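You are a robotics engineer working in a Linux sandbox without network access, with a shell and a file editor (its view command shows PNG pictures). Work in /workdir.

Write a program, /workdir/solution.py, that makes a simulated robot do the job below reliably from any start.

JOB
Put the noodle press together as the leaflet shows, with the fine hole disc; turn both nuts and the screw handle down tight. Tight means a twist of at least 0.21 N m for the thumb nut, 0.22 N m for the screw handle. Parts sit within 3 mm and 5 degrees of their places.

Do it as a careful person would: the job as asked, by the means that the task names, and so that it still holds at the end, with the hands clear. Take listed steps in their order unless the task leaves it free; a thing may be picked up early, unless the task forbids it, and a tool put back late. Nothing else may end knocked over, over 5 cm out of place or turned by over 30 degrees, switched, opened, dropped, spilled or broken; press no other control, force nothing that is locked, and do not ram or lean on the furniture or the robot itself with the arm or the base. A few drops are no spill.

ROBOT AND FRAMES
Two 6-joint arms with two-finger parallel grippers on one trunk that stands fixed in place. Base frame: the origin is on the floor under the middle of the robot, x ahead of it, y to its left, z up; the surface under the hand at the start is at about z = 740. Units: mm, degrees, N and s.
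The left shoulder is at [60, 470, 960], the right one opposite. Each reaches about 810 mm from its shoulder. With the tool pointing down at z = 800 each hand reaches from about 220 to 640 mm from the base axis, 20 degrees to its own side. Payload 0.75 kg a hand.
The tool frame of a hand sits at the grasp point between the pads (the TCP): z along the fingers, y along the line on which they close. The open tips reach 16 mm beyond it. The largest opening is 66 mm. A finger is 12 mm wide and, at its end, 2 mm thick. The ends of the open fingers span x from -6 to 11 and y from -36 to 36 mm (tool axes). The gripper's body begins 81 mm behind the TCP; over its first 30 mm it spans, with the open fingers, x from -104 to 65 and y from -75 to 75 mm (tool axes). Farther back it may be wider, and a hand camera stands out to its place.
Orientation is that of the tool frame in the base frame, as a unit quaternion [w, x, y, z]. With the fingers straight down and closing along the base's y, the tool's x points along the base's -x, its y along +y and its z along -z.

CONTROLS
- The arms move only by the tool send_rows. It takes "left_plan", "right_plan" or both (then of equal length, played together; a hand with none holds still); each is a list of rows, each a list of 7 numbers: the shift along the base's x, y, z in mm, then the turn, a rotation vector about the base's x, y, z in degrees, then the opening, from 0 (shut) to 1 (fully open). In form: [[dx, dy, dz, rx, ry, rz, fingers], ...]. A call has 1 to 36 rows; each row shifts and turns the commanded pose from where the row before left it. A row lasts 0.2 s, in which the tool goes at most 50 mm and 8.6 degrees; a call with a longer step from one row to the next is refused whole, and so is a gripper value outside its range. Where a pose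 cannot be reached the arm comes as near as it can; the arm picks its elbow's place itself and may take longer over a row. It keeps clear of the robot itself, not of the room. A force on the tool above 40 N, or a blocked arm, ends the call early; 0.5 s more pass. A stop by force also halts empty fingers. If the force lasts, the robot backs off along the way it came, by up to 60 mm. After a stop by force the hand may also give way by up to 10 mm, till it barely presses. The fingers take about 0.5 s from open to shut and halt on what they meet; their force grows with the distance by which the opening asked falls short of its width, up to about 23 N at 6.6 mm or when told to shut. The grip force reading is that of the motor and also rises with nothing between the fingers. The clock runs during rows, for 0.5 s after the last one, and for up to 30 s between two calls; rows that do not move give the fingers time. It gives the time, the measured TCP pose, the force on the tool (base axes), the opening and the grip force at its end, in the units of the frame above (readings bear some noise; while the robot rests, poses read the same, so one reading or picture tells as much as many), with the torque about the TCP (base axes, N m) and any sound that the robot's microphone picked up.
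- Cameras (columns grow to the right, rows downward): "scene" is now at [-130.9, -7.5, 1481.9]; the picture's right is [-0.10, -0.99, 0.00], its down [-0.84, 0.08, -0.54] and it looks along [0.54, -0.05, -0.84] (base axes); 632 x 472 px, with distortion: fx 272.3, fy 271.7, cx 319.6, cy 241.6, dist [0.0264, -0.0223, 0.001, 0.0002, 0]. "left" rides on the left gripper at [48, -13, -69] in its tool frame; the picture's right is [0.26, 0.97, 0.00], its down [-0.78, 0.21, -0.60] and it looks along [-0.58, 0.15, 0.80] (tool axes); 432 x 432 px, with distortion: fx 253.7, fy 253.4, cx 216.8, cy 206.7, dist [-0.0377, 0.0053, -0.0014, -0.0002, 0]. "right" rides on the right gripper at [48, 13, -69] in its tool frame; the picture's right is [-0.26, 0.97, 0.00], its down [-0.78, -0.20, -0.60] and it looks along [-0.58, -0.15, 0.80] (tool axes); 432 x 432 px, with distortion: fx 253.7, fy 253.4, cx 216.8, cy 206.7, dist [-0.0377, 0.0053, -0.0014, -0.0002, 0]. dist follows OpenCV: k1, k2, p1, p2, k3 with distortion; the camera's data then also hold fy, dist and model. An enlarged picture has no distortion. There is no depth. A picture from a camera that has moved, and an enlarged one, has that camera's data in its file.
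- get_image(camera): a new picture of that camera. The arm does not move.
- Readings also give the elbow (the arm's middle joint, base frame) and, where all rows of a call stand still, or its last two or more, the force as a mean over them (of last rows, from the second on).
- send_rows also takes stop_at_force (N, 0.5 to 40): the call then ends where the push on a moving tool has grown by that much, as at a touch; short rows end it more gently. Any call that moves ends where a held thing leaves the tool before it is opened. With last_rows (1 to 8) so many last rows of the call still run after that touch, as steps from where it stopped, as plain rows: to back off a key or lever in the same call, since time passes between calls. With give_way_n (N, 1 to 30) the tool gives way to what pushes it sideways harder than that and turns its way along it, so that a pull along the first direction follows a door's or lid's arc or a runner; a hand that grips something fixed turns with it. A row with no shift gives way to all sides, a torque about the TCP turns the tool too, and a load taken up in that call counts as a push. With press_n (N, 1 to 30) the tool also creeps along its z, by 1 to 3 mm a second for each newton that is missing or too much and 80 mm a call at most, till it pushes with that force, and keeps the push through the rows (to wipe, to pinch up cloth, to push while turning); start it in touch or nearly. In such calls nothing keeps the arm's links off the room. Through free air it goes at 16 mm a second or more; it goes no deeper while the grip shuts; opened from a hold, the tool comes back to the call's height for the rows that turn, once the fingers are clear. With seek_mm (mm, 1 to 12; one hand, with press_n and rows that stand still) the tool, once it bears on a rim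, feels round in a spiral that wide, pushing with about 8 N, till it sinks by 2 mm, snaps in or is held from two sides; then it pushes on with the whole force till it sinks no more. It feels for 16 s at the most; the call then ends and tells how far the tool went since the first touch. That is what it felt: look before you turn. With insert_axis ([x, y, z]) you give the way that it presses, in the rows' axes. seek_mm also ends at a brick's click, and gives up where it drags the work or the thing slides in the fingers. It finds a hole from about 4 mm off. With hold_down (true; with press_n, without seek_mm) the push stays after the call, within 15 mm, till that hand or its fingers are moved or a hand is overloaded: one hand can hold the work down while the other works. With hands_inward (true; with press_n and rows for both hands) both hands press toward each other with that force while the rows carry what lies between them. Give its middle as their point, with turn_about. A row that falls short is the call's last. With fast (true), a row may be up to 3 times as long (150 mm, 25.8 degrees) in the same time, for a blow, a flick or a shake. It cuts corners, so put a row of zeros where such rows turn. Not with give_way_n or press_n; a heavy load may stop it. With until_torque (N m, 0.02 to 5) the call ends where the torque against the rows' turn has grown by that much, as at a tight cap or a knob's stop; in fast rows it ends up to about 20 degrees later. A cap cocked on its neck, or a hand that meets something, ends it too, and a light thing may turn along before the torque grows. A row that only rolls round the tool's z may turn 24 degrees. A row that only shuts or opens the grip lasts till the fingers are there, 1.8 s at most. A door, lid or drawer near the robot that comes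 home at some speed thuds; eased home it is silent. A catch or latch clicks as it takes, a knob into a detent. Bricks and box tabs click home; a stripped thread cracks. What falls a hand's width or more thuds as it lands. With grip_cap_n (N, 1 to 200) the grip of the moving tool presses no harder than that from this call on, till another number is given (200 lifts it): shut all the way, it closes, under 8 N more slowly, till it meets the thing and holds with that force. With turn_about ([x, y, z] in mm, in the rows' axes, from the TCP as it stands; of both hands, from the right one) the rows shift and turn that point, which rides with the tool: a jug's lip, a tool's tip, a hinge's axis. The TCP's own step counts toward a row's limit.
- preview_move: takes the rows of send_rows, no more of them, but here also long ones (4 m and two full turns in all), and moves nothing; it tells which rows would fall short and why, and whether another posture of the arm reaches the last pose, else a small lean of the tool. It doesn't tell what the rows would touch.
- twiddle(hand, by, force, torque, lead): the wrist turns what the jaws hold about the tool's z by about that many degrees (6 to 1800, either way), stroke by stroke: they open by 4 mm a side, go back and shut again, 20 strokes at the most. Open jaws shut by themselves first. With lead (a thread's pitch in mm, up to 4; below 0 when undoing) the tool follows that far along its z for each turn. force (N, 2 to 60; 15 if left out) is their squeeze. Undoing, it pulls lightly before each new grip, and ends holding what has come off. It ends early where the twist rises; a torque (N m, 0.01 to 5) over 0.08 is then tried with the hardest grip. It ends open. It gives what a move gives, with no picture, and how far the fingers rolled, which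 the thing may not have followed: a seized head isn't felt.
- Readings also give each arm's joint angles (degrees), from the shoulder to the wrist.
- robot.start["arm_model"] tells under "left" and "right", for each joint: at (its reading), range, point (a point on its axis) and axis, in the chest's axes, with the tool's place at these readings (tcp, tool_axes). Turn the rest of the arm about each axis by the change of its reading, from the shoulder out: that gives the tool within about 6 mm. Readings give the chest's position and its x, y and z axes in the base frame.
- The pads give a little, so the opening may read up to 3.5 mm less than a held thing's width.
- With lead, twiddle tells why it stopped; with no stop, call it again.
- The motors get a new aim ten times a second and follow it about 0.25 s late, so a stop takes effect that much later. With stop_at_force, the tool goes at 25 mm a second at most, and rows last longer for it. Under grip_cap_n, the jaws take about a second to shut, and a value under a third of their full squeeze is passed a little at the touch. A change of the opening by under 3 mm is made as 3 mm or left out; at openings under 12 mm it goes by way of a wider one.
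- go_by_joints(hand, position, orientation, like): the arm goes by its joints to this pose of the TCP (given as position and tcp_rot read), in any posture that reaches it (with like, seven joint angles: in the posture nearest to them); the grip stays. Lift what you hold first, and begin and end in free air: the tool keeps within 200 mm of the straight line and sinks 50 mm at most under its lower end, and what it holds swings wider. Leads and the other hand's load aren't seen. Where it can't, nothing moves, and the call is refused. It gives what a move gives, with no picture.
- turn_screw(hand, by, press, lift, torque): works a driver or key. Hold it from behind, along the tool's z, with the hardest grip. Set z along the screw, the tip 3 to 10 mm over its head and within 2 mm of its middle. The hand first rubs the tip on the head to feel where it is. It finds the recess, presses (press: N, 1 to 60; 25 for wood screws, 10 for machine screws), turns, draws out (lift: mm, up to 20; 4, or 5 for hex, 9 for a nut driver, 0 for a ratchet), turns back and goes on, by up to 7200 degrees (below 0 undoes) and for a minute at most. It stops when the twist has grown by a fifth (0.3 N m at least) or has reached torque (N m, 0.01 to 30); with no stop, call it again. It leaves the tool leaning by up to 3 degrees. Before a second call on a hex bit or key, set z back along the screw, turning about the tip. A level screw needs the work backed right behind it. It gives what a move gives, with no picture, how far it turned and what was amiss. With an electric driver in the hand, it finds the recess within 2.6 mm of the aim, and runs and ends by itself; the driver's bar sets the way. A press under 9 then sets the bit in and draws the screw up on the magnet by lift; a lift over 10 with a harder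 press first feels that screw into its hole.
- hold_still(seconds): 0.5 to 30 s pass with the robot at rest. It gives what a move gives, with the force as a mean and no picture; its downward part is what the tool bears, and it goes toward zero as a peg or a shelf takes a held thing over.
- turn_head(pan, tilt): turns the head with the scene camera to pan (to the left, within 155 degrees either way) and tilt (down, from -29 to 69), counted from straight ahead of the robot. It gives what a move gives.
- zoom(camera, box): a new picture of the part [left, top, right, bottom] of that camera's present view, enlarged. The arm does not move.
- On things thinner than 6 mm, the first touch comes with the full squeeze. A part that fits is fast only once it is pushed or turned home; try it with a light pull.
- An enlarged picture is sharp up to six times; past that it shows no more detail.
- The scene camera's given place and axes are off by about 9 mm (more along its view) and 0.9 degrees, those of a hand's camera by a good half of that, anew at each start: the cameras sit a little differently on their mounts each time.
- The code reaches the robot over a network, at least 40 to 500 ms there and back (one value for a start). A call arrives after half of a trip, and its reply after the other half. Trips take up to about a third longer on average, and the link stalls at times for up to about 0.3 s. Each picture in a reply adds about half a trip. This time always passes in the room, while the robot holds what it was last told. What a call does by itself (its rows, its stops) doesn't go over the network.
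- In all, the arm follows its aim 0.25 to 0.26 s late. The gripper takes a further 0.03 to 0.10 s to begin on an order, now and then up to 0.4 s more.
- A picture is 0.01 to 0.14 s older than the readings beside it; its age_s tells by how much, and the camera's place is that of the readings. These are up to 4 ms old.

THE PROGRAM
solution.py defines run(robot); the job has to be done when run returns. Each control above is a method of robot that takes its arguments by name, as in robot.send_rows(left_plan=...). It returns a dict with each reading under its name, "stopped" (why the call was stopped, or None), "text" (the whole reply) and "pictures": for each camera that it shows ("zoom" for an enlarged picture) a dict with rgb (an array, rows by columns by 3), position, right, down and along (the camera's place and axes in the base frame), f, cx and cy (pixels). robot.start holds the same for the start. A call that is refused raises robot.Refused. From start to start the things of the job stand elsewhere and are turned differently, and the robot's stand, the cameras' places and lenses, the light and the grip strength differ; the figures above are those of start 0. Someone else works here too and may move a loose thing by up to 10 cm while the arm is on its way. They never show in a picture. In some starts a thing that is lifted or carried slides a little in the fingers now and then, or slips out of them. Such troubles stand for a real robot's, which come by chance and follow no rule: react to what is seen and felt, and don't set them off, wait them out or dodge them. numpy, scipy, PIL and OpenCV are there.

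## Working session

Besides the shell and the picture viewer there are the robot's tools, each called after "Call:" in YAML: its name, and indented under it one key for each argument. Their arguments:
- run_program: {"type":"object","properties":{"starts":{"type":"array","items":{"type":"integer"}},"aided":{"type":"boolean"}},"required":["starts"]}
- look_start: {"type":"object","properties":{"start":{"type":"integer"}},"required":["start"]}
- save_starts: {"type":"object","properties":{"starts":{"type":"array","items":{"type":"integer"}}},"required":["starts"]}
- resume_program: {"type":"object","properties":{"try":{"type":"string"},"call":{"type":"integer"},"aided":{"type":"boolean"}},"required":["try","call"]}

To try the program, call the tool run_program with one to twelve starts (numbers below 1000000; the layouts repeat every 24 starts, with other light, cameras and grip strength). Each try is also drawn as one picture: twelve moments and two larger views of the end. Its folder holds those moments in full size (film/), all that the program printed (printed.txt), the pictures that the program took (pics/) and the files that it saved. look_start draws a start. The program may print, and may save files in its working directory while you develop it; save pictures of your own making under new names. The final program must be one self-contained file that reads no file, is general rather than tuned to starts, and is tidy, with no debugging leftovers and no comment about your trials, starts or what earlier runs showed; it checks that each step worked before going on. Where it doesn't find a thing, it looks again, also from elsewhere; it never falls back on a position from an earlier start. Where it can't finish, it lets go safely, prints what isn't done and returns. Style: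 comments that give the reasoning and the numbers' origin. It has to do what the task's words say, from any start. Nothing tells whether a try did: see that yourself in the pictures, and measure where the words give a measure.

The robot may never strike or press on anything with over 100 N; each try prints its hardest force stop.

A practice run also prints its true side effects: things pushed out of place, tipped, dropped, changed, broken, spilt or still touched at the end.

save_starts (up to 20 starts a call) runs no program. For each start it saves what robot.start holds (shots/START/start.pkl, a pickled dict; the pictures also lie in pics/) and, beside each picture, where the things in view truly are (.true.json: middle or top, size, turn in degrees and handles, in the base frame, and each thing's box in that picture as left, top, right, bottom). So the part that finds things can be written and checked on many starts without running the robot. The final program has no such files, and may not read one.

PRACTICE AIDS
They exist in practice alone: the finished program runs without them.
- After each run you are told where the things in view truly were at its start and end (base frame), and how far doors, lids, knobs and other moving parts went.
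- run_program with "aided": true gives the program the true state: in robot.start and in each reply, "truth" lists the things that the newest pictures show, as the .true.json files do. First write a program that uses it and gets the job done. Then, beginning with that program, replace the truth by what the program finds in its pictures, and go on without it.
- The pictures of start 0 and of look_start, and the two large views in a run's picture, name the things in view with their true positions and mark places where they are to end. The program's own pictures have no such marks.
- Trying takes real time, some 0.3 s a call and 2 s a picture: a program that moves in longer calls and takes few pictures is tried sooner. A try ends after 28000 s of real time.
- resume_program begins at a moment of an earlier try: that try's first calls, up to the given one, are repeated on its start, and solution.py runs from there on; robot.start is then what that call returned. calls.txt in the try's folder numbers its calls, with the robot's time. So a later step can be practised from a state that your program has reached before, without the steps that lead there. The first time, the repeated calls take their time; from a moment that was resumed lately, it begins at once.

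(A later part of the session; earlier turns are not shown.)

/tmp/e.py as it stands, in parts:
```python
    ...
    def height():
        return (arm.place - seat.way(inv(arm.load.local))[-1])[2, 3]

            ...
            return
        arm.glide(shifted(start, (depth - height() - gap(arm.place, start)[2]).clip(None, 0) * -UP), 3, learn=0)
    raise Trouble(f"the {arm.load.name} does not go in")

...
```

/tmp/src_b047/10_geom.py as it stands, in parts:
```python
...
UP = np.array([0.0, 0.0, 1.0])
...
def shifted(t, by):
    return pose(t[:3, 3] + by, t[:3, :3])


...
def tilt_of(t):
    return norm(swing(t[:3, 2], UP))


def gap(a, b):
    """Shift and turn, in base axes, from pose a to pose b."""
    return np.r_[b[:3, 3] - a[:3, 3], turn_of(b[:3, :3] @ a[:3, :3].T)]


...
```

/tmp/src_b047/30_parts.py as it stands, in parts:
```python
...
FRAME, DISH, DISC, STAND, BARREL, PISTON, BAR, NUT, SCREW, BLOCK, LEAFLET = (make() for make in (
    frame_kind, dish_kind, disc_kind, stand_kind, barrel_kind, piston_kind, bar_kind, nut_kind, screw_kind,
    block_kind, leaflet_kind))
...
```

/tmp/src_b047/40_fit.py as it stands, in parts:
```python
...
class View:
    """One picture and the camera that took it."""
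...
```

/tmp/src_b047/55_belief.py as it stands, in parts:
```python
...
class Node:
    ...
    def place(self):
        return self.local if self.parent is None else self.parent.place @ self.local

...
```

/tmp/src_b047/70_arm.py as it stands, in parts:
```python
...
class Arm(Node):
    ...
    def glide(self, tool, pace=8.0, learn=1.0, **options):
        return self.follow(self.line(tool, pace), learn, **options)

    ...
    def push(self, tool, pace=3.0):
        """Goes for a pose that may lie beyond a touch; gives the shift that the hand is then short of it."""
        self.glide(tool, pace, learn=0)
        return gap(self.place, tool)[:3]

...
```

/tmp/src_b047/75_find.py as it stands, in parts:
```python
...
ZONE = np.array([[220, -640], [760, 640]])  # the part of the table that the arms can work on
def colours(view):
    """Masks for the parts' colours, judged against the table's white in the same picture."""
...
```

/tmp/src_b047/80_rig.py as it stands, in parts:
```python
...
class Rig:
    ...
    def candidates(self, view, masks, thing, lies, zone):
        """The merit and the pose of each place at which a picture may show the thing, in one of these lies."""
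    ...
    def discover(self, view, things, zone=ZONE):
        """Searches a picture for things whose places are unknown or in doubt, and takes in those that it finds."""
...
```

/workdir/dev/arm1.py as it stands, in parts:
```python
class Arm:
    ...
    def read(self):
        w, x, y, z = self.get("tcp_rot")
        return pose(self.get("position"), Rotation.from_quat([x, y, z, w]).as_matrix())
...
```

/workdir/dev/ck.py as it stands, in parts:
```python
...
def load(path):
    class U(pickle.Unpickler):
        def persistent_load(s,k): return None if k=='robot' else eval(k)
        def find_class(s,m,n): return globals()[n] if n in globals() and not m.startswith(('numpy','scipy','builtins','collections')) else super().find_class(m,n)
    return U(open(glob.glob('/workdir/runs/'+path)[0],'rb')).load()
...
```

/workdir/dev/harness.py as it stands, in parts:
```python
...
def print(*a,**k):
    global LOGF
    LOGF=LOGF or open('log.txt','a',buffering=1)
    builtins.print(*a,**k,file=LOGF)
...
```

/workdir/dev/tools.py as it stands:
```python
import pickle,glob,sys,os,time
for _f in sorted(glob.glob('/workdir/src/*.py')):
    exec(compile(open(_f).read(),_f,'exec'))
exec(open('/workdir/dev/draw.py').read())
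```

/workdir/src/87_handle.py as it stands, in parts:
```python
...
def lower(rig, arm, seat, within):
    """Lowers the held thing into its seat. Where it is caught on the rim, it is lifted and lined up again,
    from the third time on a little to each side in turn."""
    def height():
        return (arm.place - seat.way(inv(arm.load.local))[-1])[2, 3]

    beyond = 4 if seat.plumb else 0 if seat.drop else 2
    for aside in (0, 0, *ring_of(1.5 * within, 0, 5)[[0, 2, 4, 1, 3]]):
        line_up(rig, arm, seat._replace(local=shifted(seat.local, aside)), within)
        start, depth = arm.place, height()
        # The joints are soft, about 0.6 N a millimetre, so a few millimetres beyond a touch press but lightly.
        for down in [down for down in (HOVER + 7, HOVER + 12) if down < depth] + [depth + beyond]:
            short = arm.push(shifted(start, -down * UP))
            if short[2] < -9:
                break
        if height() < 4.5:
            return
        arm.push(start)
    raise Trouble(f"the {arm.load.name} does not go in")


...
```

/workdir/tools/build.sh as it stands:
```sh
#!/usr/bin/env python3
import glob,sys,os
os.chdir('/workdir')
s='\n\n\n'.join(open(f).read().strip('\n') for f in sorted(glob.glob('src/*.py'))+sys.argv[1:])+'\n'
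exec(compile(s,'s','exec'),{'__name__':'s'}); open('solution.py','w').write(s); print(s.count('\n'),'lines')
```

```bash
cd /workdir; sed -n 1,200p src/85_plan.py; cat /tmp/t3.py; cat dev/ck.py
```

```text
# ---------------------------------------------------------------- where to take a thing, and how to get it to its place

# hold is the tool's pose in the thing's frame. A plumb grip is one by which the wrist can screw the thing home;
# a backward one is left along the fingers, as there is no room above it.
Grip = collections.namedtuple("Grip", "hold width opening cost plumb backward", defaults=[False])
Move = collections.namedtuple("Move", "cost thing arm grip seat")
HOVER = 6.0  # the height over a rim from which a thing is lowered


def aimed(point, depth, tilt=0.0, lean=0.0, x=2.0):
    """The tool pose that has a point so deep between the fingers, tilted about the line on which they close
    and leaning across it. The pads' middle is 2 mm to the tool's +x."""
    turn = rot((lean, 0, 0)) @ rot((0, 180 - tilt, 0))
    return pose(point - turn @ (x, 0, TIP - depth), turn)


def grips(point, depth, width, opening, most, lean=0.0, base=pose(), cost=0.0, plumb=False, least=0):
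    """Grips at every tilt from least to most. Tilting keeps the pads flat on upright walls, and adds to the reach."""
    return [Grip(base @ aimed(point, depth, tilt, lean), width, opening, cost + (tilt / 30) ** 2, plumb)
            for tilt in (*range(-60, 81, 10), 45, 55) if least <= abs(tilt) <= most]


def on_screw(x, z, yaw):
    """Frames at a point of the lying screw, in which a grip comes down on either flat side of the handle."""
    return [pose((x, 0, z), (side, 0, 0)) @ spun(yaw + turn) for side in (90, -90) for turn in (0, 180)]


def on_boss(yaw, tilt):
    """A grip on the bar's boss, which is only 8 mm high: the tips' lowest corner is at its foot."""
    hold = spun(yaw) @ aimed((0, 0, 0), 2, tilt, x=3.2 + np.clip(tilt / 6, -3.3, 3.3))
    return Grip(shifted(hold, (14.7 - lowest_tip(hold, 28)) * UP), 28, 42, 6 + (tilt / 30) ** 2, False)


GRIPS = {
    # The dish is too wide, so it is pinched by its wall. It hangs level when the fingers lean out with the
    # wall's inner side, by 21 degrees.
    DISH: grips((0, 46.5, 11.5), 6.5, 3.5, 12, 50, -21) + grips((0, -46.5, 11.5), 6.5, 3.5, 12, 50, 21),
    DISC: grips((0, 0, 2), 4, 51, WIDEST, 50),
    BARREL: grips((0, 0, 44), 9, 50, WIDEST, 55),
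    PISTON: grips((0, 0, 65), 9, 17.8, 40, 55),
    # The bar's weight swings it between the pads unless it is held near its middle. Far away, it can only be had
    # by its round boss, with the fingers pointing outward.
    BAR: [grip for x in (0, -10, 10, -20, 20) for grip in grips((x, 0, 8.5), 4.5, 30, 44, 50, cost=(x / 10) ** 2)]
         + [on_boss(yaw, tilt) for yaw in range(30, 151, 20) for tilt in range(-50, 51, 10)],
    NUT: [Grip(aimed((0, 0, 10), 4.5, x=0), 29.7, 46, 0, True), *grips((0, 0, 10), 4.5, 29.7, 46, 55)],
    # The screw can swing between fingers that hold its handle by the ends. By its shank, or by one half of
    # the handle, it is only carried.
    SCREW: [grip for base in on_screw(0, 90, 90) for grip in grips((0, 0, 0), 6.5, 62, WIDEST, 30, base=base, plumb=True)]
           + [grip for base in on_screw(0, 44, 90) for grip in grips((0, 0, 0), 7, 12, 30, 55, base=base)]
           + [grip for base in on_screw(-21, 90, 0) + on_screw(21, 90, 0)
              for grip in grips((0, 0, 0), 5.5, 18, 34, 55, base=base, cost=3)],
}
# What has toppled is stood up by a grip that is nearly level once it stands. A shallow one will do where it lies
# on something. Where there is no room for these, it is first moved as it lies, by a grip from its side.
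RIGHTING = {BARREL: grips((0, 0, 44), 9, 50, WIDEST, 70, least=60),
            PISTON: [grip for z, depth, cost in ((50, 9, 0), (65, 9, 1), (50, 4.5, 3), (65, 4.5, 4))
                     for grip in grips((0, 0, z), depth, 17.8, 36, 80, cost=cost, least=50)]}
FROM_SIDE = {kind: [grip for z, width in spots for turn in (0, 180)
                    for grip in grips((0, 0, 0), 6, width, width + 16, 40, base=pose((0, 0, z), (0, 90, 0)) @ spun(turn))]
             for kind, spots in ((BARREL, [(30, 50)]), (PISTON, [(10, 41.8), (40, 17.8)]), (NUT, [(10, 29.7)]))}
# A nut or the bar may land upside down. One hand then takes it from below and passes it to the other.
# On the bar, the two pairs of fingers need 2 cm between them.
FROM_BELOW = {NUT: grips((0, 0, -10), 4.5, 29.7, 46, 55, base=pose(turn=(180, 0, 0))),
              BAR: [grip for x in (0, -11, 11, -21, 21)
                    for grip in grips((x, 0, -5.5), 4.5, 30, 44, 50, base=pose(turn=(180, 0, 0)), cost=abs(abs(x) - 11) / 3)]}
FROM_ABOVE = {NUT: [GRIPS[NUT][0]._replace(hold=spun(spin) @ GRIPS[NUT][0].hold) for spin in range(0, 360, 30)],
              BAR: [grip for spin in (0, 180) for x in (0, -11, 11, -21, 21)
                    for grip in grips((x, 0, 8.5), 4.5, 30, 44, 0, base=spun(spin), cost=(x / 10) ** 2)]}


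def spins(kind):
    """The turns about its own axis that leave a thing looking the same."""
    return range(0, 360, kind.period or 10)


def way_out(tool, backward=False):
    """The steepest direction in which the fingers leave a thing without brushing it, or else straight back."""
    return -tool[:3, 2] if backward else unit(UP - tool[:3, 1] * tool[2, 1])


def released(grip):
    """The opening that lets go."""
    return min(grip.width + 12, grip.opening)


class Seat(collections.namedtuple("Seat", "parent local gate lift drop sideways plumb", defaults=(0, 35, 0, 0, False))):
    """Where a thing is to go: a pose on a parent (None for the table). Over that, in mm: gate is the rim that
    it has to pass, lift the height over the rim from which the hand first looks, and drop where it is let go.
    sideways is how far it has to come in from the side."""

    @property
    def place(self):
        return self.local if self.parent is None else self.parent.place @ self.local

    def turned(self, kind, angle):
        middle = apply(self.local, (0, 0, kind.shape.middle[2]))
        return self._replace(local=turned_about(self.local, middle, angle * UP))

    def way(self, hold):
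        """The tool's poses on the way in; the last but one hovers over the rim."""
        place = self.place
        tool = place @ hold
        way = [shifted(tool, (self.gate + HOVER) * UP), shifted(tool, self.drop * UP)]
        if self.sideways:
            side = self.parent.place[:3, 1]
            side = self.sideways * side * np.sign(side @ (tool - place)[:3, 3]) + 6 * UP
            way = [shifted(way[0], side), shifted(way[0], side / 3)] + way
        return [shifted(way[0], self.lift * UP)] + way


def in_line(held):
    """Whether a screw with this pose in the tool's frame points along the fingers."""
    return norm(swing(-held[:3, 2], UP)) < 8


def folding(arm, frame, held, obstacles):
    """The strain and the tool's poses of swinging the screw upright between the fingers, which hold it by the ends
    of its handle. Its shank goes under the cross bar's edge, and the hand rises round that edge."""
    def at(angle, clear=0.0, back=0.0):
        along = rot(angle * np.cross(UP, out)) @ UP
        across = np.cross(np.cross(UP, out), along)
        # The shank, of radius 6, bears on the edge 18 mm from its tip.
        return pose(edge + (72 + back) * along + (6 + clear) * across - turn @ apply(held, HANDLE), turn)

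    shank, options = -held[:3, 2], []
    start = np.degrees(np.arctan2(abs(shank[0]), shank[2]))
    for side in (1, -1):
        out, edge = side * frame.place[:3, 1], apply(frame.place, (0, side * 15, BAR_SEAT))
        turn = rot((0, 0, bearing(out * np.sign(shank[0])))) @ rot((0, 180, 0))
        # The soft arm gives way to the pads' friction by some 4 mm, so it aims that much beyond.
        arc = [at(angle) for angle in np.linspace(start, 0, int(start / 6) + 2)] + [at(0, -4)]
        way = [at(start, 10, 40), at(start, 10), *arc, at(0, 10), at(0, 10, 60)]
        options.append((arm.strain([way[0], *way[1::3]], obstacles), way))
    return min(options, key=rating)


class Planner:
    """Chooses hand, grip and turn for taking one thing somewhere. others are the kinds and poses of the rest."""

    def __init__(self, rig, thing, others=None, choice=None):
        self.rig, self.thing, self.kind = rig, thing, thing.kind
        self.others = rig.layout(but=[thing]) if others is None else others
        self.obstacles = Obstacles(self.others)
        choice = choice or GRIPS[self.kind] + (RIGHTING.get(self.kind, []) if thing.toppled else [])
        self.grips = sorted(choice, key=lambda grip: grip.cost)
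        self._takes = {}

    def take(self, arm, grip, place):
        """The least strain with which this grip takes the thing from a place, and the grip so turned."""
        key = arm, id(grip), place.tobytes()
        if key not in self._takes:
            base = self.rig.ground(apply(place, [self.kind.shape.middle]))[0]
            # The tips stay off the ground, at the cost of a shallower grip. Only for a disc they go right down.
            floor, shallow = (TABLE + base, 8) if self.kind is DISC else (TABLE + base + 1.5, 3)
            options = [(np.inf, None)]
            for backward in (False, True):
                for spin in spins(self.kind):
                    tool = place @ spun(spin) @ grip.hold
                    sunk = max(0, floor - lowest_tip(tool, grip.opening))
                    if tool[2, 2] < -0.45 and sunk < shallow:
                        tool = shifted(tool, sunk * UP)
                        way = [shifted(tool, by * way_out(tool, backward)) for by in (60, 25, 4 if base else 0)]
                        cost = arm.strain(way, self.obstacles, grip.opening, 1 if base else 3)
                        if self.kind in CARRY and np.isfinite(cost):
                            cost += self.heave(arm, grip, tool, place)
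                        # Fingers that close on a slope roll a lying thing away.
                        options.append((cost + sunk / 2 + 5 * abs(tool[2, 1]),
                                        grip._replace(hold=inv(place) @ tool, backward=backward)))
                self._takes[key] = min(options, key=rating)
                if self._takes[key][1]:
                    break
        return self._takes[key]

    def heave(self, arm, grip, tool, place):
        """The strain of lifting a heavy thing. One that lies too far out is first slid nearer along the table."""
        slide = arm.overreach(tool, self.kind)
        lane = [moved_balls(shifted(place, share * slide), self.kind.balls) for share in np.linspace(0.2, 1, 5)]
        if norm(slide) and self.obstacles.room(np.vstack(lane), table=False) < min(norm(slide) / 3, 12):
            return np.inf
        way = [shifted(tool, slide + by * UP) for by in (25, 4)]
        return arm.strain(way, self.obstacles, grip.width, 1, self.kind) / 2 + norm(slide) / 20

    def options(self, arms, place=None):
        """Cost, hand and grip for each way to take the thing: from a place, or as it is now."""
        holder = self.thing.parent
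        if place is None and holder in self.rig.arms:
            return [(0.0, holder, holder.hold)] * (holder in arms)
        place = self.thing.place if place is None else place
        takes = ((arm, *self.take(arm, grip, place)) for grip in self.grips for arm in arms)
        return ((cost + grip.cost, arm, grip) for arm, cost, grip in takes if grip)

    def takers(self):
        return [arm for arm in self.rig.arms if any(self.options([arm]))]

    def strain(self, arm, grip, seat):
        """The strain of taking the thing, so held, down to the seat just as that is turned."""
        way = seat.way(grip.hold)
        way[-1] = shifted(way[-1], (3 if seat.parent else 7) * UP)  # at the very end the fingers may touch
        back = [shifted(way[-1], by * way_out(way[-1], True)) for by in (20, 45) if seat.sideways]
        # Beside the ring there is just room for the shut fingers; as they open, one may brush it.
exec(open('/workdir/dev/ck.py').read())
job=load('046_start149/ck_108.pkl'); rig=job.rig; t=job.piston
e=pickle.load(open('/workdir/runs/046_start149/ov/0108.pkl','rb'))
view=View(dict(rgb=cv2.imdecode(e['jpg'],1),f=e['f'],cx=e['cx'],cy=e['cy']),rig.head)
rig.forget(t); rig.ghosts=[]; t.local=shifted(PISTON.lying(440,40),0*UP)
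masks=colours(view)
for lies in (PISTON.lies,PISTON.fallen):
    t0=time.time()
    for m,p in rig.candidates(view,masks,t,lies,ZONE): print('%.2f'%m,apply(p,PISTON.shape.middle),p[:3,2])
    print(time.time()-t0)
# offline helpers: load a checkpoint and a saved panorama
exec(open('/workdir/dev/tools.py').read())
np.set_printoptions(precision=1,suppress=True,linewidth=200)
def load(path):
    class U(pickle.Unpickler):
        def persistent_load(s,k): return None if k=='robot' else eval(k)
        def find_class(s,m,n): return globals()[n] if n in globals() and not m.startswith(('numpy','scipy','builtins','collections')) else super().find_class(m,n)
    return U(open(glob.glob('/workdir/runs/'+path)[0],'rb')).load()
def pano(job,path,times=4.5):
    cam=job.rig.head; rgb=cv2.imread(glob.glob('/workdir/runs/'+path)[0])[...,::-1]
    pixel=cam.sees(np.r_[grid(*ZONE.T, (TABLE, TABLE + 100)), [[850, 0, TABLE + 290]]])[0]; low=pixel.min(0).clip(0,cam.size)
    c=((cam.whole.cx, cam.whole.cy) - low) * times
    return View(dict(rgb=rgb,f=cam.whole.f*times,cx=c[0],cy=c[1]),cam)
```

```bash
cd /workdir; python3 - <<'E'
s=open('/tmp/e.py').read()
a="        arm.glide(shifted(start, (depth - height() - gap(arm.place, start)[2]).clip(None, 0) * -UP), 3, learn=0)\n"
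assert a in s
open('/tmp/e.py','w').write(s.replace(a,"        arm.push(start)\n"))
E
python3 /tmp/e.py; tools/build.sh dev/harness.py dev/log.py; python3 tools/names.py; ls runs/047_start179 | head -50; grep -n "dish\|Trying" runs/047_start179/log.txt | sed -n 1,80p | cut -c1-200
```

```text
3150 lines
unused local count in _add
unused local low in hand_balls
unused local r in hand_balls
unused local along in eased
unused local back in settle
unused local view in look
unused local loose in hauls
unused local lane in hauls
unused local move in layout_after
unused local there in pinch
unused local pads in look_at_load
unused local blockers in look_at_load
unused local height in set_down
undefined NAMES in observe
undefined JOB in run
calls.txt
ck_110.pkl
ck_143.pkl
ck_212.pkl
ck_244.pkl
ck_277.pkl
ck_350.pkl
ck_422.pkl
ck_494.pkl
ck_566.pkl
ck_638.pkl
ck_66.pkl
ck_710.pkl
film
film.png
log.txt
ov
pics
printed.txt
readings.txt
solution.py
4:    [22] scene sees dish    ok sc 0.82 n 322 sur 0.3 d [ 0.1  0.  -0.1 -0.   0.1 -2.8] err [-19.8   5.3   0. ] tilt 0.0/0
20:    [31] left sees dish    ok sc 0.79 n 104 sur 1.3 d [1.4 1.6 0.4 0.  0.  1. ] err [-2.3 -1.1  0. ] tilt 0.0/0
39:    [43] right sees dish    ok sc 0.66 n 65 sur 0.7 d [-0.2 -0.5 -0.9 -0.1  0.  -0.1] err [-0.2  4.8  0. ] tilt 0.0/0
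44:    [45] right sees dish    ok sc 0.71 n 76 sur 0.1 d [ 0.2 -0.1 -0.2 -0.  -0.   0. ] err [-0.1  6.9  0. ] tilt 0.0/0
51:    [66] scene sees dish    ok sc 0.81 n 321 sur 0.3 d [ 0.3 -0.4 -0.7 -0.   0.   0.2] err [-0.   6.6  0. ] tilt 0.0/0
60:== checkpoint 66 dish t=83 cpu=29
62:[66 t=83] PICK dish left from [545.1 425.5 740. ] tilt 44 w 3.5 back False
63:    [69] left sees dish    ok sc 0.89 n 348 sur 4.8 d [ 3.1 -1.9  5.5 -0.3 -0.3 -0.2] err [2.5 4.7 0.1] tilt 0.0/0
64:    [71] left sees dish    ok sc 0.93 n 407 sur 0.3 d [ 0.3  0.2 -0.3  0.  -0.1 -0.1] err [2.6 4.8 0.1] tilt 0.0/0
66:    [75] left sees dish    ok sc 0.92 n 383 sur 0.5 d [-0.1  0.1  0.5 -0.   0.   0. ] err [2.6 4.7 0.1] tilt 0.0/0
68:    [82] left sees dish    ok sc 0.91 n 378 sur 0.1 d [ 0.1  0.  -0.1  0.   0.   0.1] err [2.7 4.8 0.1] tilt 0.0/0
70:    [87] left sees dish    ok sc 0.92 n 325 sur 0.4 d [-1.  -0.2  0.3 -0.   0.3 -0.5] err [ 2.4  5.  -0.5] tilt 0.5/0
72:[87 t=154] BRING dish
74:[88 t=158]   FORGET dish [424.4 328.3 819.5]
76:Trying again, as a thing slipped out of the fingers.
87:== checkpoint 110 dish t=163 cpu=56
89:    [113] left sees dish    NO sc 0.20 n 189 sur 6.0 d [ 3.4 -0.1  7.8 -3.2 -2.3 -0.1] err [ 13.2 -92.1   4.1] tilt 0.1/13
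90:[113 t=179]   SWEEP dish
91:    [115] left sees dish    ok sc 0.51 n 155 sur 0.1 d [-0.  -0.4  0.6  0.  -0.1  0. ] err [11.3 -0.4 -9.9] tilt 0.0/13
92:    [117] left sees dish    ok sc 0.47 n 219 sur 0.6 d [ 0.5  1.2  0.2 -0.  -0.  -0.1] err [11.6  0.4 -9.9] tilt 0.0/13
94:[117 t=186] PICK dish left from [466.6 340.4 740. ] tilt 44 w 3.5 back False
95:    [120] left sees dish    NO sc 0.40 n 417 sur 18.9 d [-9.   2.1 -2.4  0.3  0.   0.1] err [11.6  0.4 -9.9] tilt 0.0/13
96:    [121] left sees dish    NO sc 0.42 n 364 sur 1.5 d [-9.3  3.1 -0.7  0.1  0.2  5.2] err [11.6  0.4 -9.9] tilt 0.0/13
97:    [122] left sees dish    NO sc 0.45 n 354 sur 1.8 d [-10.6   1.9  -4.1   0.8   3.2   1.3] err [11.6  0.4 -9.9] tilt 0.0/13
98:[122 t=211]   FORGET dish [466.6 340.4 740. ]
99:[122 t=211] TROUBLE the dish is not where it was
100:Trying again, as the dish is not where it was.
111:== checkpoint 143 dish t=218 cpu=85
113:    [146] left sees dish    NO sc 0.21 n 188 sur 6.8 d [ 3.4 -0.1  8.5 -3.8 -1.9  0.3] err [ 13.3 -92.4   4. ] tilt 0.1/13
114:[146 t=234]   SWEEP dish
115:    [148] left sees dish    ok sc 0.53 n 174 sur 0.1 d [-0.4 -0.   0.5 -0.  -0.  -0.2] err [ 6.3  2.3 -9.9] tilt 0.0/13
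116:    [150] left sees dish    NO sc 0.42 n 223 sur 2.6 d [ 2.  -0.9  0.6  0.  -0.  -0.2] err [ 6.3  2.3 -9.9] tilt 0.0/13
117:[150 t=241]   FORGET dish [461.3 342.3 740. ]
118:    [152] left sees dish    ok sc 0.51 n 185 sur 0.1 d [ 0.7 -0.4  0.4  0.  -0.  -1.7] err [ 7.5  1.9 -9.9] tilt 0.0/13
119:    [154] left sees dish    NO sc 0.44 n 220 sur 0.7 d [ 1.  -0.8  0.2 -0.  -0.   0. ] err [ 7.5  1.9 -9.9] tilt 0.0/13
120:[154 t=250]   FORGET dish [462.5 341.9 740. ]
121:    [156] left sees dish    ok sc 0.47 n 177 sur 0.1 d [-0.9  0.1  0.4 -0.  -0.   1.9] err [ 5.2 -0.1 -9.9] tilt 0.0/13
122:    [158] left sees dish    NO sc 0.41 n 221 sur 4.1 d [3.1 1.1 0.6 0.1 0.  1.3] err [ 5.2 -0.1 -9.9] tilt 0.0/13
123:[158 t=258]   FORGET dish [460.2 339.9 740. ]
124:[191 t=353] TROUBLE the dish is not to be found
125:Trying again, as the dish is not to be found.
136:== checkpoint 212 dish t=359 cpu=115
138:    [214] left sees dish    NO sc 0.21 n 188 sur 6.8 d [ 4.1  0.2  8.1 -3.3 -1.9  0.7] err [ 13.4 -92.4   4. ] tilt 0.1/13
139:[214 t=374]   SWEEP dish
140:    [216] left sees dish    ok sc 0.49 n 172 sur 0.1 d [-0.2 -0.3  0.4 -0.  -0.  -0. ] err [ 7.   2.  -9.9] tilt 0.0/13
141:    [218] left sees dish    ok sc 0.45 n 222 sur 6.9 d [-0.3 -3.8  1.3 -0.  -0.  -2. ] err [ 7.  -0.6 -9.9] tilt 0.0/13
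143:[218 t=381] PICK dish left from [462.  339.4 740. ] tilt 44 w 3.5 back False
144:    [221] left sees dish    NO sc 0.42 n 399 sur 8.1 d [-3.1  4.2 -2.7  0.3  0.2  1.1] err [ 7.  -0.6 -9.9] tilt 0.0/13
145:    [222] left sees dish    NO sc 0.27 n 340 sur 0.1 d [-1.4  1.2 -0.1 -0.1 -0.  -0.1] err [ 7.  -0.6 -9.9] tilt 0.0/13
146:    [223] left sees dish    NO sc 0.45 n 350 sur 1.8 d [-5.9  3.6 -4.4 -0.   6.6  0.1] err [ 7.  -0.6 -9.9] tilt 0.0/13
147:[223 t=406]   FORGET dish [462.  339.4 740. ]
148:[223 t=406] TROUBLE the dish is not where it was
149:Trying again, as the dish is not where it was.
160:== checkpoint 244 dish t=414 cpu=143
162:    [247] left sees dish    NO sc 0.18 n 204 sur 0.7 d [-0.8 -0.3 -1.3  2.9  0.2 -0. ] err [ 13.7 -92.5   4. ] tilt 0.2/13
163:[247 t=431]   SWEEP dish
164:    [249] left sees dish    ok sc 0.50 n 174 sur 0.1 d [-0.1 -0.2  0.5 -0.  -0.  -0.1] err [ 7.2  2.1 -9.9] tilt 0.0/13
165:    [251] left sees dish    ok sc 0.47 n 221 sur 7.5 d [ 0.  -3.9  1.4 -0.  -0.  -1.2] err [ 7.3 -0.7 -9.9] tilt 0.0/13
167:[251 t=439] PICK dish left from [462.3 339.3 740. ] tilt 44 w 3.5 back False
168:    [254] left sees dish    NO sc 0.28 n 263 sur 16.3 d [ 6.9 -3.   4.7 -0.5 -0.6 -0.7] err [ 7.3 -0.7 -9.9] tilt 0.0/13
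169:    [255] left sees dish    NO sc 0.38 n 190 sur 1.7 d [11.2 -6.9  0.6 -0.  -0.1  0. ] err [ 7.3 -0.7 -9.9] tilt 0.0/13
170:    [256] left sees dish    NO sc 0.37 n 204 sur 3.1 d [ 8.9 -9.9  1.1  7.  -4.2 -1.1] err [ 7.3 -0.7 -9.9] tilt 0.0/13
171:[256 t=466]   FORGET dish [462.3 339.3 740. ]
172:[256 t=466] TROUBLE the dish is not where it was
173:Trying again, as the dish is not where it was.
184:== checkpoint 277 dish t=474 cpu=172
186:    [280] left sees dish    NO sc 0.19 n 203 sur 0.9 d [ 0.8  0.3 -1.1  3.   1.9  0.3] err [ 13.9 -92.7   3.9] tilt 0.2/13
187:[280 t=491]   SWEEP dish
188:    [282] left sees dish    ok sc 0.51 n 173 sur 0.1 d [-0.1 -0.1  0.5 -0.  -0.  -0. ] err [ 7.3  1.6 -9.9] tilt 0.0/13
189:    [284] left sees dish    NO sc 0.39 n 221 sur 0.2 d [-0.1 -0.4  0.4 -0.  -0.  -0.9] err [ 7.3  1.6 -9.9] tilt 0.0/13
190:[284 t=499]   FORGET dish [462.3 341.6 740. ]
191:    [286] left sees dish    ok sc 0.51 n 183 sur 0.1 d [ 0.6 -0.3  0.4 -0.  -0.  -1.8] err [ 8.   1.  -9.9] tilt 0.0/13
192:    [288] left sees dish    NO sc 0.43 n 218 sur 0.7 d [ 1.2 -0.6  0.  -0.   0.  -0.3] err [ 8.   1.  -9.9] tilt 0.0/13
193:[288 t=508]   FORGET dish [463. 341. 740.]
194:    [290] left sees dish    ok sc 0.46 n 180 sur 0.1 d [-1.  -0.2  0.4 -0.  -0.  -2. ] err [ 6.3 -1.1 -9.9] tilt 0.0/13
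195:    [292] left sees dish    NO sc 0.41 n 221 sur 3.1 d [ 2.5  1.2  0.4  0.   0.  -1. ] err [ 6.3 -1.1 -9.9] tilt 0.0/13
196:[292 t=516]   FORGET dish [461.3 338.9 740. ]
197:    [311] right sees dish    ok sc 0.56 n 63 sur 0.0 d [-0.4 -1.1  0.4  0.   0.   0. ] err [ 1.  -4.8 -9.9] tilt 0.0/13
198:    [314] left sees dish    NO sc 0.42 n 219 sur 1.9 d [ 8.2  5.3  0.3  0.  -0.1  0. ] err [ 1.  -4.8 -9.9] tilt 0.0/13
199:[314 t=582]   FORGET dish [456.  335.2 740. ]
```

```bash
cd /workdir; ls runs/047_start179/ov | head -60 | tr '\n' ' '; cat > /tmp/t4.py <<'E'
exec(open('/workdir/dev/ck.py').read())
job=load('047_start179/ck_110.pkl'); rig=job.rig; t=job.dish
print(t in rig.things, t.moved, t.middle)
e=pickle.load(open('/workdir/runs/047_start179/ov/0110.pkl','rb'))
print(e.keys())
view=View(dict(rgb=cv2.imdecode(e['jpg'],1),f=e['f'],cx=e['cx'],cy=e['cy']),rig.head)
masks=colours(view)
t0=time.time()
for m,p in rig.candidates(view,masks,t,DISH.lies,ZONE): print('%.2f'%m,p[:3,3],p[:3,2],tilt_of(p))
print(time.time()-t0)
rig.discover(view,[t]); print(t in rig.things,t.place[:3,3],tilt_of(t.place))
E
python3 /tmp/t4.py; cat dev/log.py | head -120
```

```text
0022.pkl 0025.pkl 0027.pkl 0029.pkl 0031.pkl 0033.pkl 0037.pkl 0039.pkl 0041.pkl 0043.pkl 0045.pkl 0066.pkl 0069.pkl 0071.pkl 0075.pkl 0082.pkl 0087.pkl 0110.pkl 0113.pkl 0115.pkl 0117.pkl 0120.pkl 0121.pkl 0122.pkl 0143.pkl 0146.pkl 0148.pkl 0150.pkl 0152.pkl 0154.pkl 0156.pkl 0158.pkl 0212.pkl 0214.pkl 0216.pkl 0218.pkl 0221.pkl 0222.pkl 0223.pkl 0244.pkl 0247.pkl 0249.pkl 0251.pkl 0254.pkl 0255.pkl 0256.pkl 0277.pkl 0280.pkl 0282.pkl 0284.pkl 0286.pkl 0288.pkl 0290.pkl 0292.pkl 0311.pkl 0314.pkl 0350.pkl 0352.pkl 0354.pkl 0356.pkl False True [424.3 328.3 827.6]
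dict_keys(['jpg', 'f', 'cx', 'cy', 'place', 'cam', 'things', 'jaws', 'name', 'fit', 'ok', 'prior', 'spread', 'truth'])
0.36 [463.7 345.4 740. ] [0. 0. 1.] 0.0
0.35 [463.8 343.5 740. ] [0. 0. 1.] 0.0
0.31 [464.5 345.5 740. ] [0. 0. 1.] 0.0
-0.08 [ 270. -256.  740.] [0. 0. 1.] 0.0
0.05 [283.4 450.  740. ] [0. 0. 1.] 0.0
0.05 [387.4  91.  740. ] [0. 0. 1.] 0.0
0.10 [327.2 337.4 740. ] [0. 0. 1.] 0.0
0.86 [458.3 342.3 749.5] [-0.1  0.2  1. ] 10.410019585860303
0.65 [457.9 340.3 750.2] [-0.1  0.2  1. ] 11.16964925812234
0.80 [459.2 343.  748.3] [-0.1  0.1  1. ] 9.170663595732437
3.1433703899383545
True [458.6 342.1 749.4] 12.916116648741072
# ======== DEV LOGGING ========
def _wrap(name,before=None,after=None,owner=None):
    G=globals(); f=getattr(owner,name) if owner else G[name]
    def g(*a,**k):
        if before: before(*a,**k)
        r=f(*a,**k)
        if after: after(r,*a,**k)
        return r
    setattr(owner,name,g) if owner else G.__setitem__(name,g)
def T(): return '[%d t=%.0f]'%(SPY.n,SPY.t)
def tr(thing): truth(thing.kind.name,'frame')
EV=[]
def ev(s): EV.append(s)
_wrap('pick',lambda rig,a,t,g:print(T(),'PICK',t.name,a.hand,'from',t.place[:3,3],'tilt %.0f'%tilt_of(t.place@g.hold@pose(turn=(180,0,0))),'w',g.width,'back',g.backward),
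      lambda r,rig,a,t,g:print(T(),'  picked',a.reading('opening'),a.reading('finger_force'),'in hand',gap(inv(g.hold),t.local)))
_wrap('lay_down',lambda rig,a,s:(print(T(),'LAY',a.load.name,s.place[:3,3]),ev('lay '+a.load.name)))
_wrap('set_down',lambda rig,a:(print(T(),'SETDOWN',a.load.name),ev('SETDOWN '+a.load.name)))
_wrap('bring',lambda rig,a,s:print(T(),'BRING',a.load.name))
_wrap('drag',lambda rig,f,h:(print(T(),'HAUL',h.arm.hand,h.post,len(h.path),gap(h.path[0],h.path[-1]),[t.name for t in h.in_way]),ev('haul %s %d'%(h.arm.hand,10*len(h.path)))),lambda r,rig,f,h:(print(T(),'  hauled',gap(h.path[-1],f.place)),truth('frame','dish')))
_wrap('pull',lambda rig,f,h,s:print(T(),' PULL',len(s),gap(s[0],s[-1]),'cost %.1f'%pinch(rig,h,f,s)[0]),lambda r,rig,f,h,s:(print(T(),'  pulled',gap(s[-1],f.place)),ev('pull')))
_wrap('line_up',None,lambda r,rig,arm,seat,w:print(T(),'  lined',gap(seat.way(inv(arm.load.local))[-2],arm.place)))
_wrap('push',None,lambda r,arm,*a,**k:print('    push short',r,arm.reading('ft_force')),Arm)
_wrap('let_go',lambda arm,parent,*a:print(T(),'  let go',arm.load.name,parent and (inv(parent.place)@arm.load.place)[:3,3],'tilt %.1f'%tilt_of(arm.load.place),'tool',parent and (inv(parent.place)@arm.place)[:3,3]))
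def _insp(r,rig,arm,thing,*a,**k):
    print(T(),'  inspected',thing.name,thing.local[:3,3],'tilt %.1f'%tilt_of(thing.local),'world',gap(thing.root.place,thing.place)[:2]); tr(thing)
    ev('%s@%.1f'%(thing.name,norm(thing.local[:2,3])))
_wrap('inspect',None,_insp)
_wrap('insert',None,lambda r,rig,arm,seat,w:print(T(),'  inserted'))
_wrap('take_again',None,lambda r,rig,arm,thing,seat:print(T(),'  stroke',thing.name,np.array(misfit(thing,seat)),'off',gap(arm.place,over_thread(arm,thing)),'open',arm.reading('opening'),arm.reading('finger_force')))
_tighten=tighten
def tighten(arm,idle):
    ser=[]; f=arm.follow
    def note():
        y=''
        if 'now' in SPY.__dict__ and os.environ.get('YAW','1'):
            SPY.zoom(camera=arm.hand,box=[100,150,330,380]); c=[t for t in SPY.now if t['name'] in('thumb nut','screw handle')]
            if c: y='/%.0f'%min(c,key=lambda t:norm((arm.place[:3,3]-t['centre'])[:2]))['yaw']
        ser.append('%.0f:%.2f%s'%(arm.q[5],arm.twist,y))
    def follow(*a,**k):
        r=f(*a,**k); note(); return r
    note(); arm.follow=follow
    try: r=_tighten(arm,idle)
    finally: del arm.follow
    note()
    print(T(),'  TWIST %.2f idle %.2f'%(r,idle),arm.reading('opening'),arm.reading('finger_force'),' '.join(ser)); ev('%.2f'%r)
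    return r
_wrap('fold',None,lambda r,rig,arm,f:print(T(),'  folded %.1f'%norm(swing(-arm.load.local[:3,2],UP)),apply(arm.load.local,HANDLE)))
_wrap('advance',lambda job,thing,*a:checkpoint(job,thing.name),lambda r,job,thing,s,w:(print(T(),'ADVANCED',thing.name,r,np.array(misfit(thing,s))),r and ev('['+thing.name+']')),Job)
_wrap('rehearse',None,lambda r,job,h=None:print('  rehearsed',h and (h.arm.hand,len(h.path)),r[0],'%.1f'%r[1]),Job)
_wrap('wake',None,lambda r,job:print(T(),'WOKE near',job.rig.near,'missing',[t.name for t in job.loose+[job.leaflet] if t not in job.rig.things]),Job)
_wrap('forget',lambda rig,t:print(T(),'  FORGET',t.name,t.place[:3,3]),None,Rig)
_wrap('back_out',lambda rig,a:(print(T(),'  BACK OUT'),ev('backout')),None,Rig)
_wrap('sweep',lambda job,t,*a:(print(T(),'  SWEEP',t.name),ev('sweep')),None,Job)
_wrap('put_aside',lambda job,a:print(T(),'  PUT ASIDE'),None,Job)
def _cap(job,*a,**k):
    if SPY.t>float(os.environ.get('CAP',2900)): raise SystemError('TIME CAP')
_wrap('survey',_cap,None,Job)
_ti=Trouble.__init__
def _trouble(self,*a):
    _ti(self,*a); print(T(),'TROUBLE',*a); ev('!%d %s'%(SPY.n,*a))
Trouble.__init__=_trouble
_hc=hole_count
def hole_count(*a):
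    n=_hc(*a); print('    holes',n); return n
_init=Job.__init__
def _remember(job,robot):
    global JOB
    JOB=job; _init(job,robot)
Job.__init__=_remember
def _end(job):
    say('; '.join(EV)[-1500:])
    say(T(),'END cpu %.0f rss %d'%(time.process_time(),resource.getrusage(resource.RUSAGE_SELF).ru_maxrss/1024),'pending',[s[0].name for s in job.pending()])
_run=run
def run(robot):
    try: _run(spy(robot))
    except SystemError: ev('TIME CAP')
    except Exception:
        print(traceback.format_exc()); checkpoint(JOB,'CRASH'); raise
    finally: _end(JOB)
def resume(robot,path):
    spy(robot); job=restore(path)
    def go():
        try: job.build()
        except Trouble as t: print('Giving up',t)
        job.leave()
    try: guarded(job,go)
    finally: _end(job)
_wrap('turn_over',lambda rig,t:(print(T(),'TURN OVER',t.name),ev('turnover '+t.name)),lambda r,rig,t:print(T(),'  turned over',t.local[:3,3],tilt_of(t.local)))
_wrap('grasp',None,lambda r,rig,a,t,g:print(T(),'  grasped',a.hand,a.reading('opening'),a.reading('finger_force')))
```

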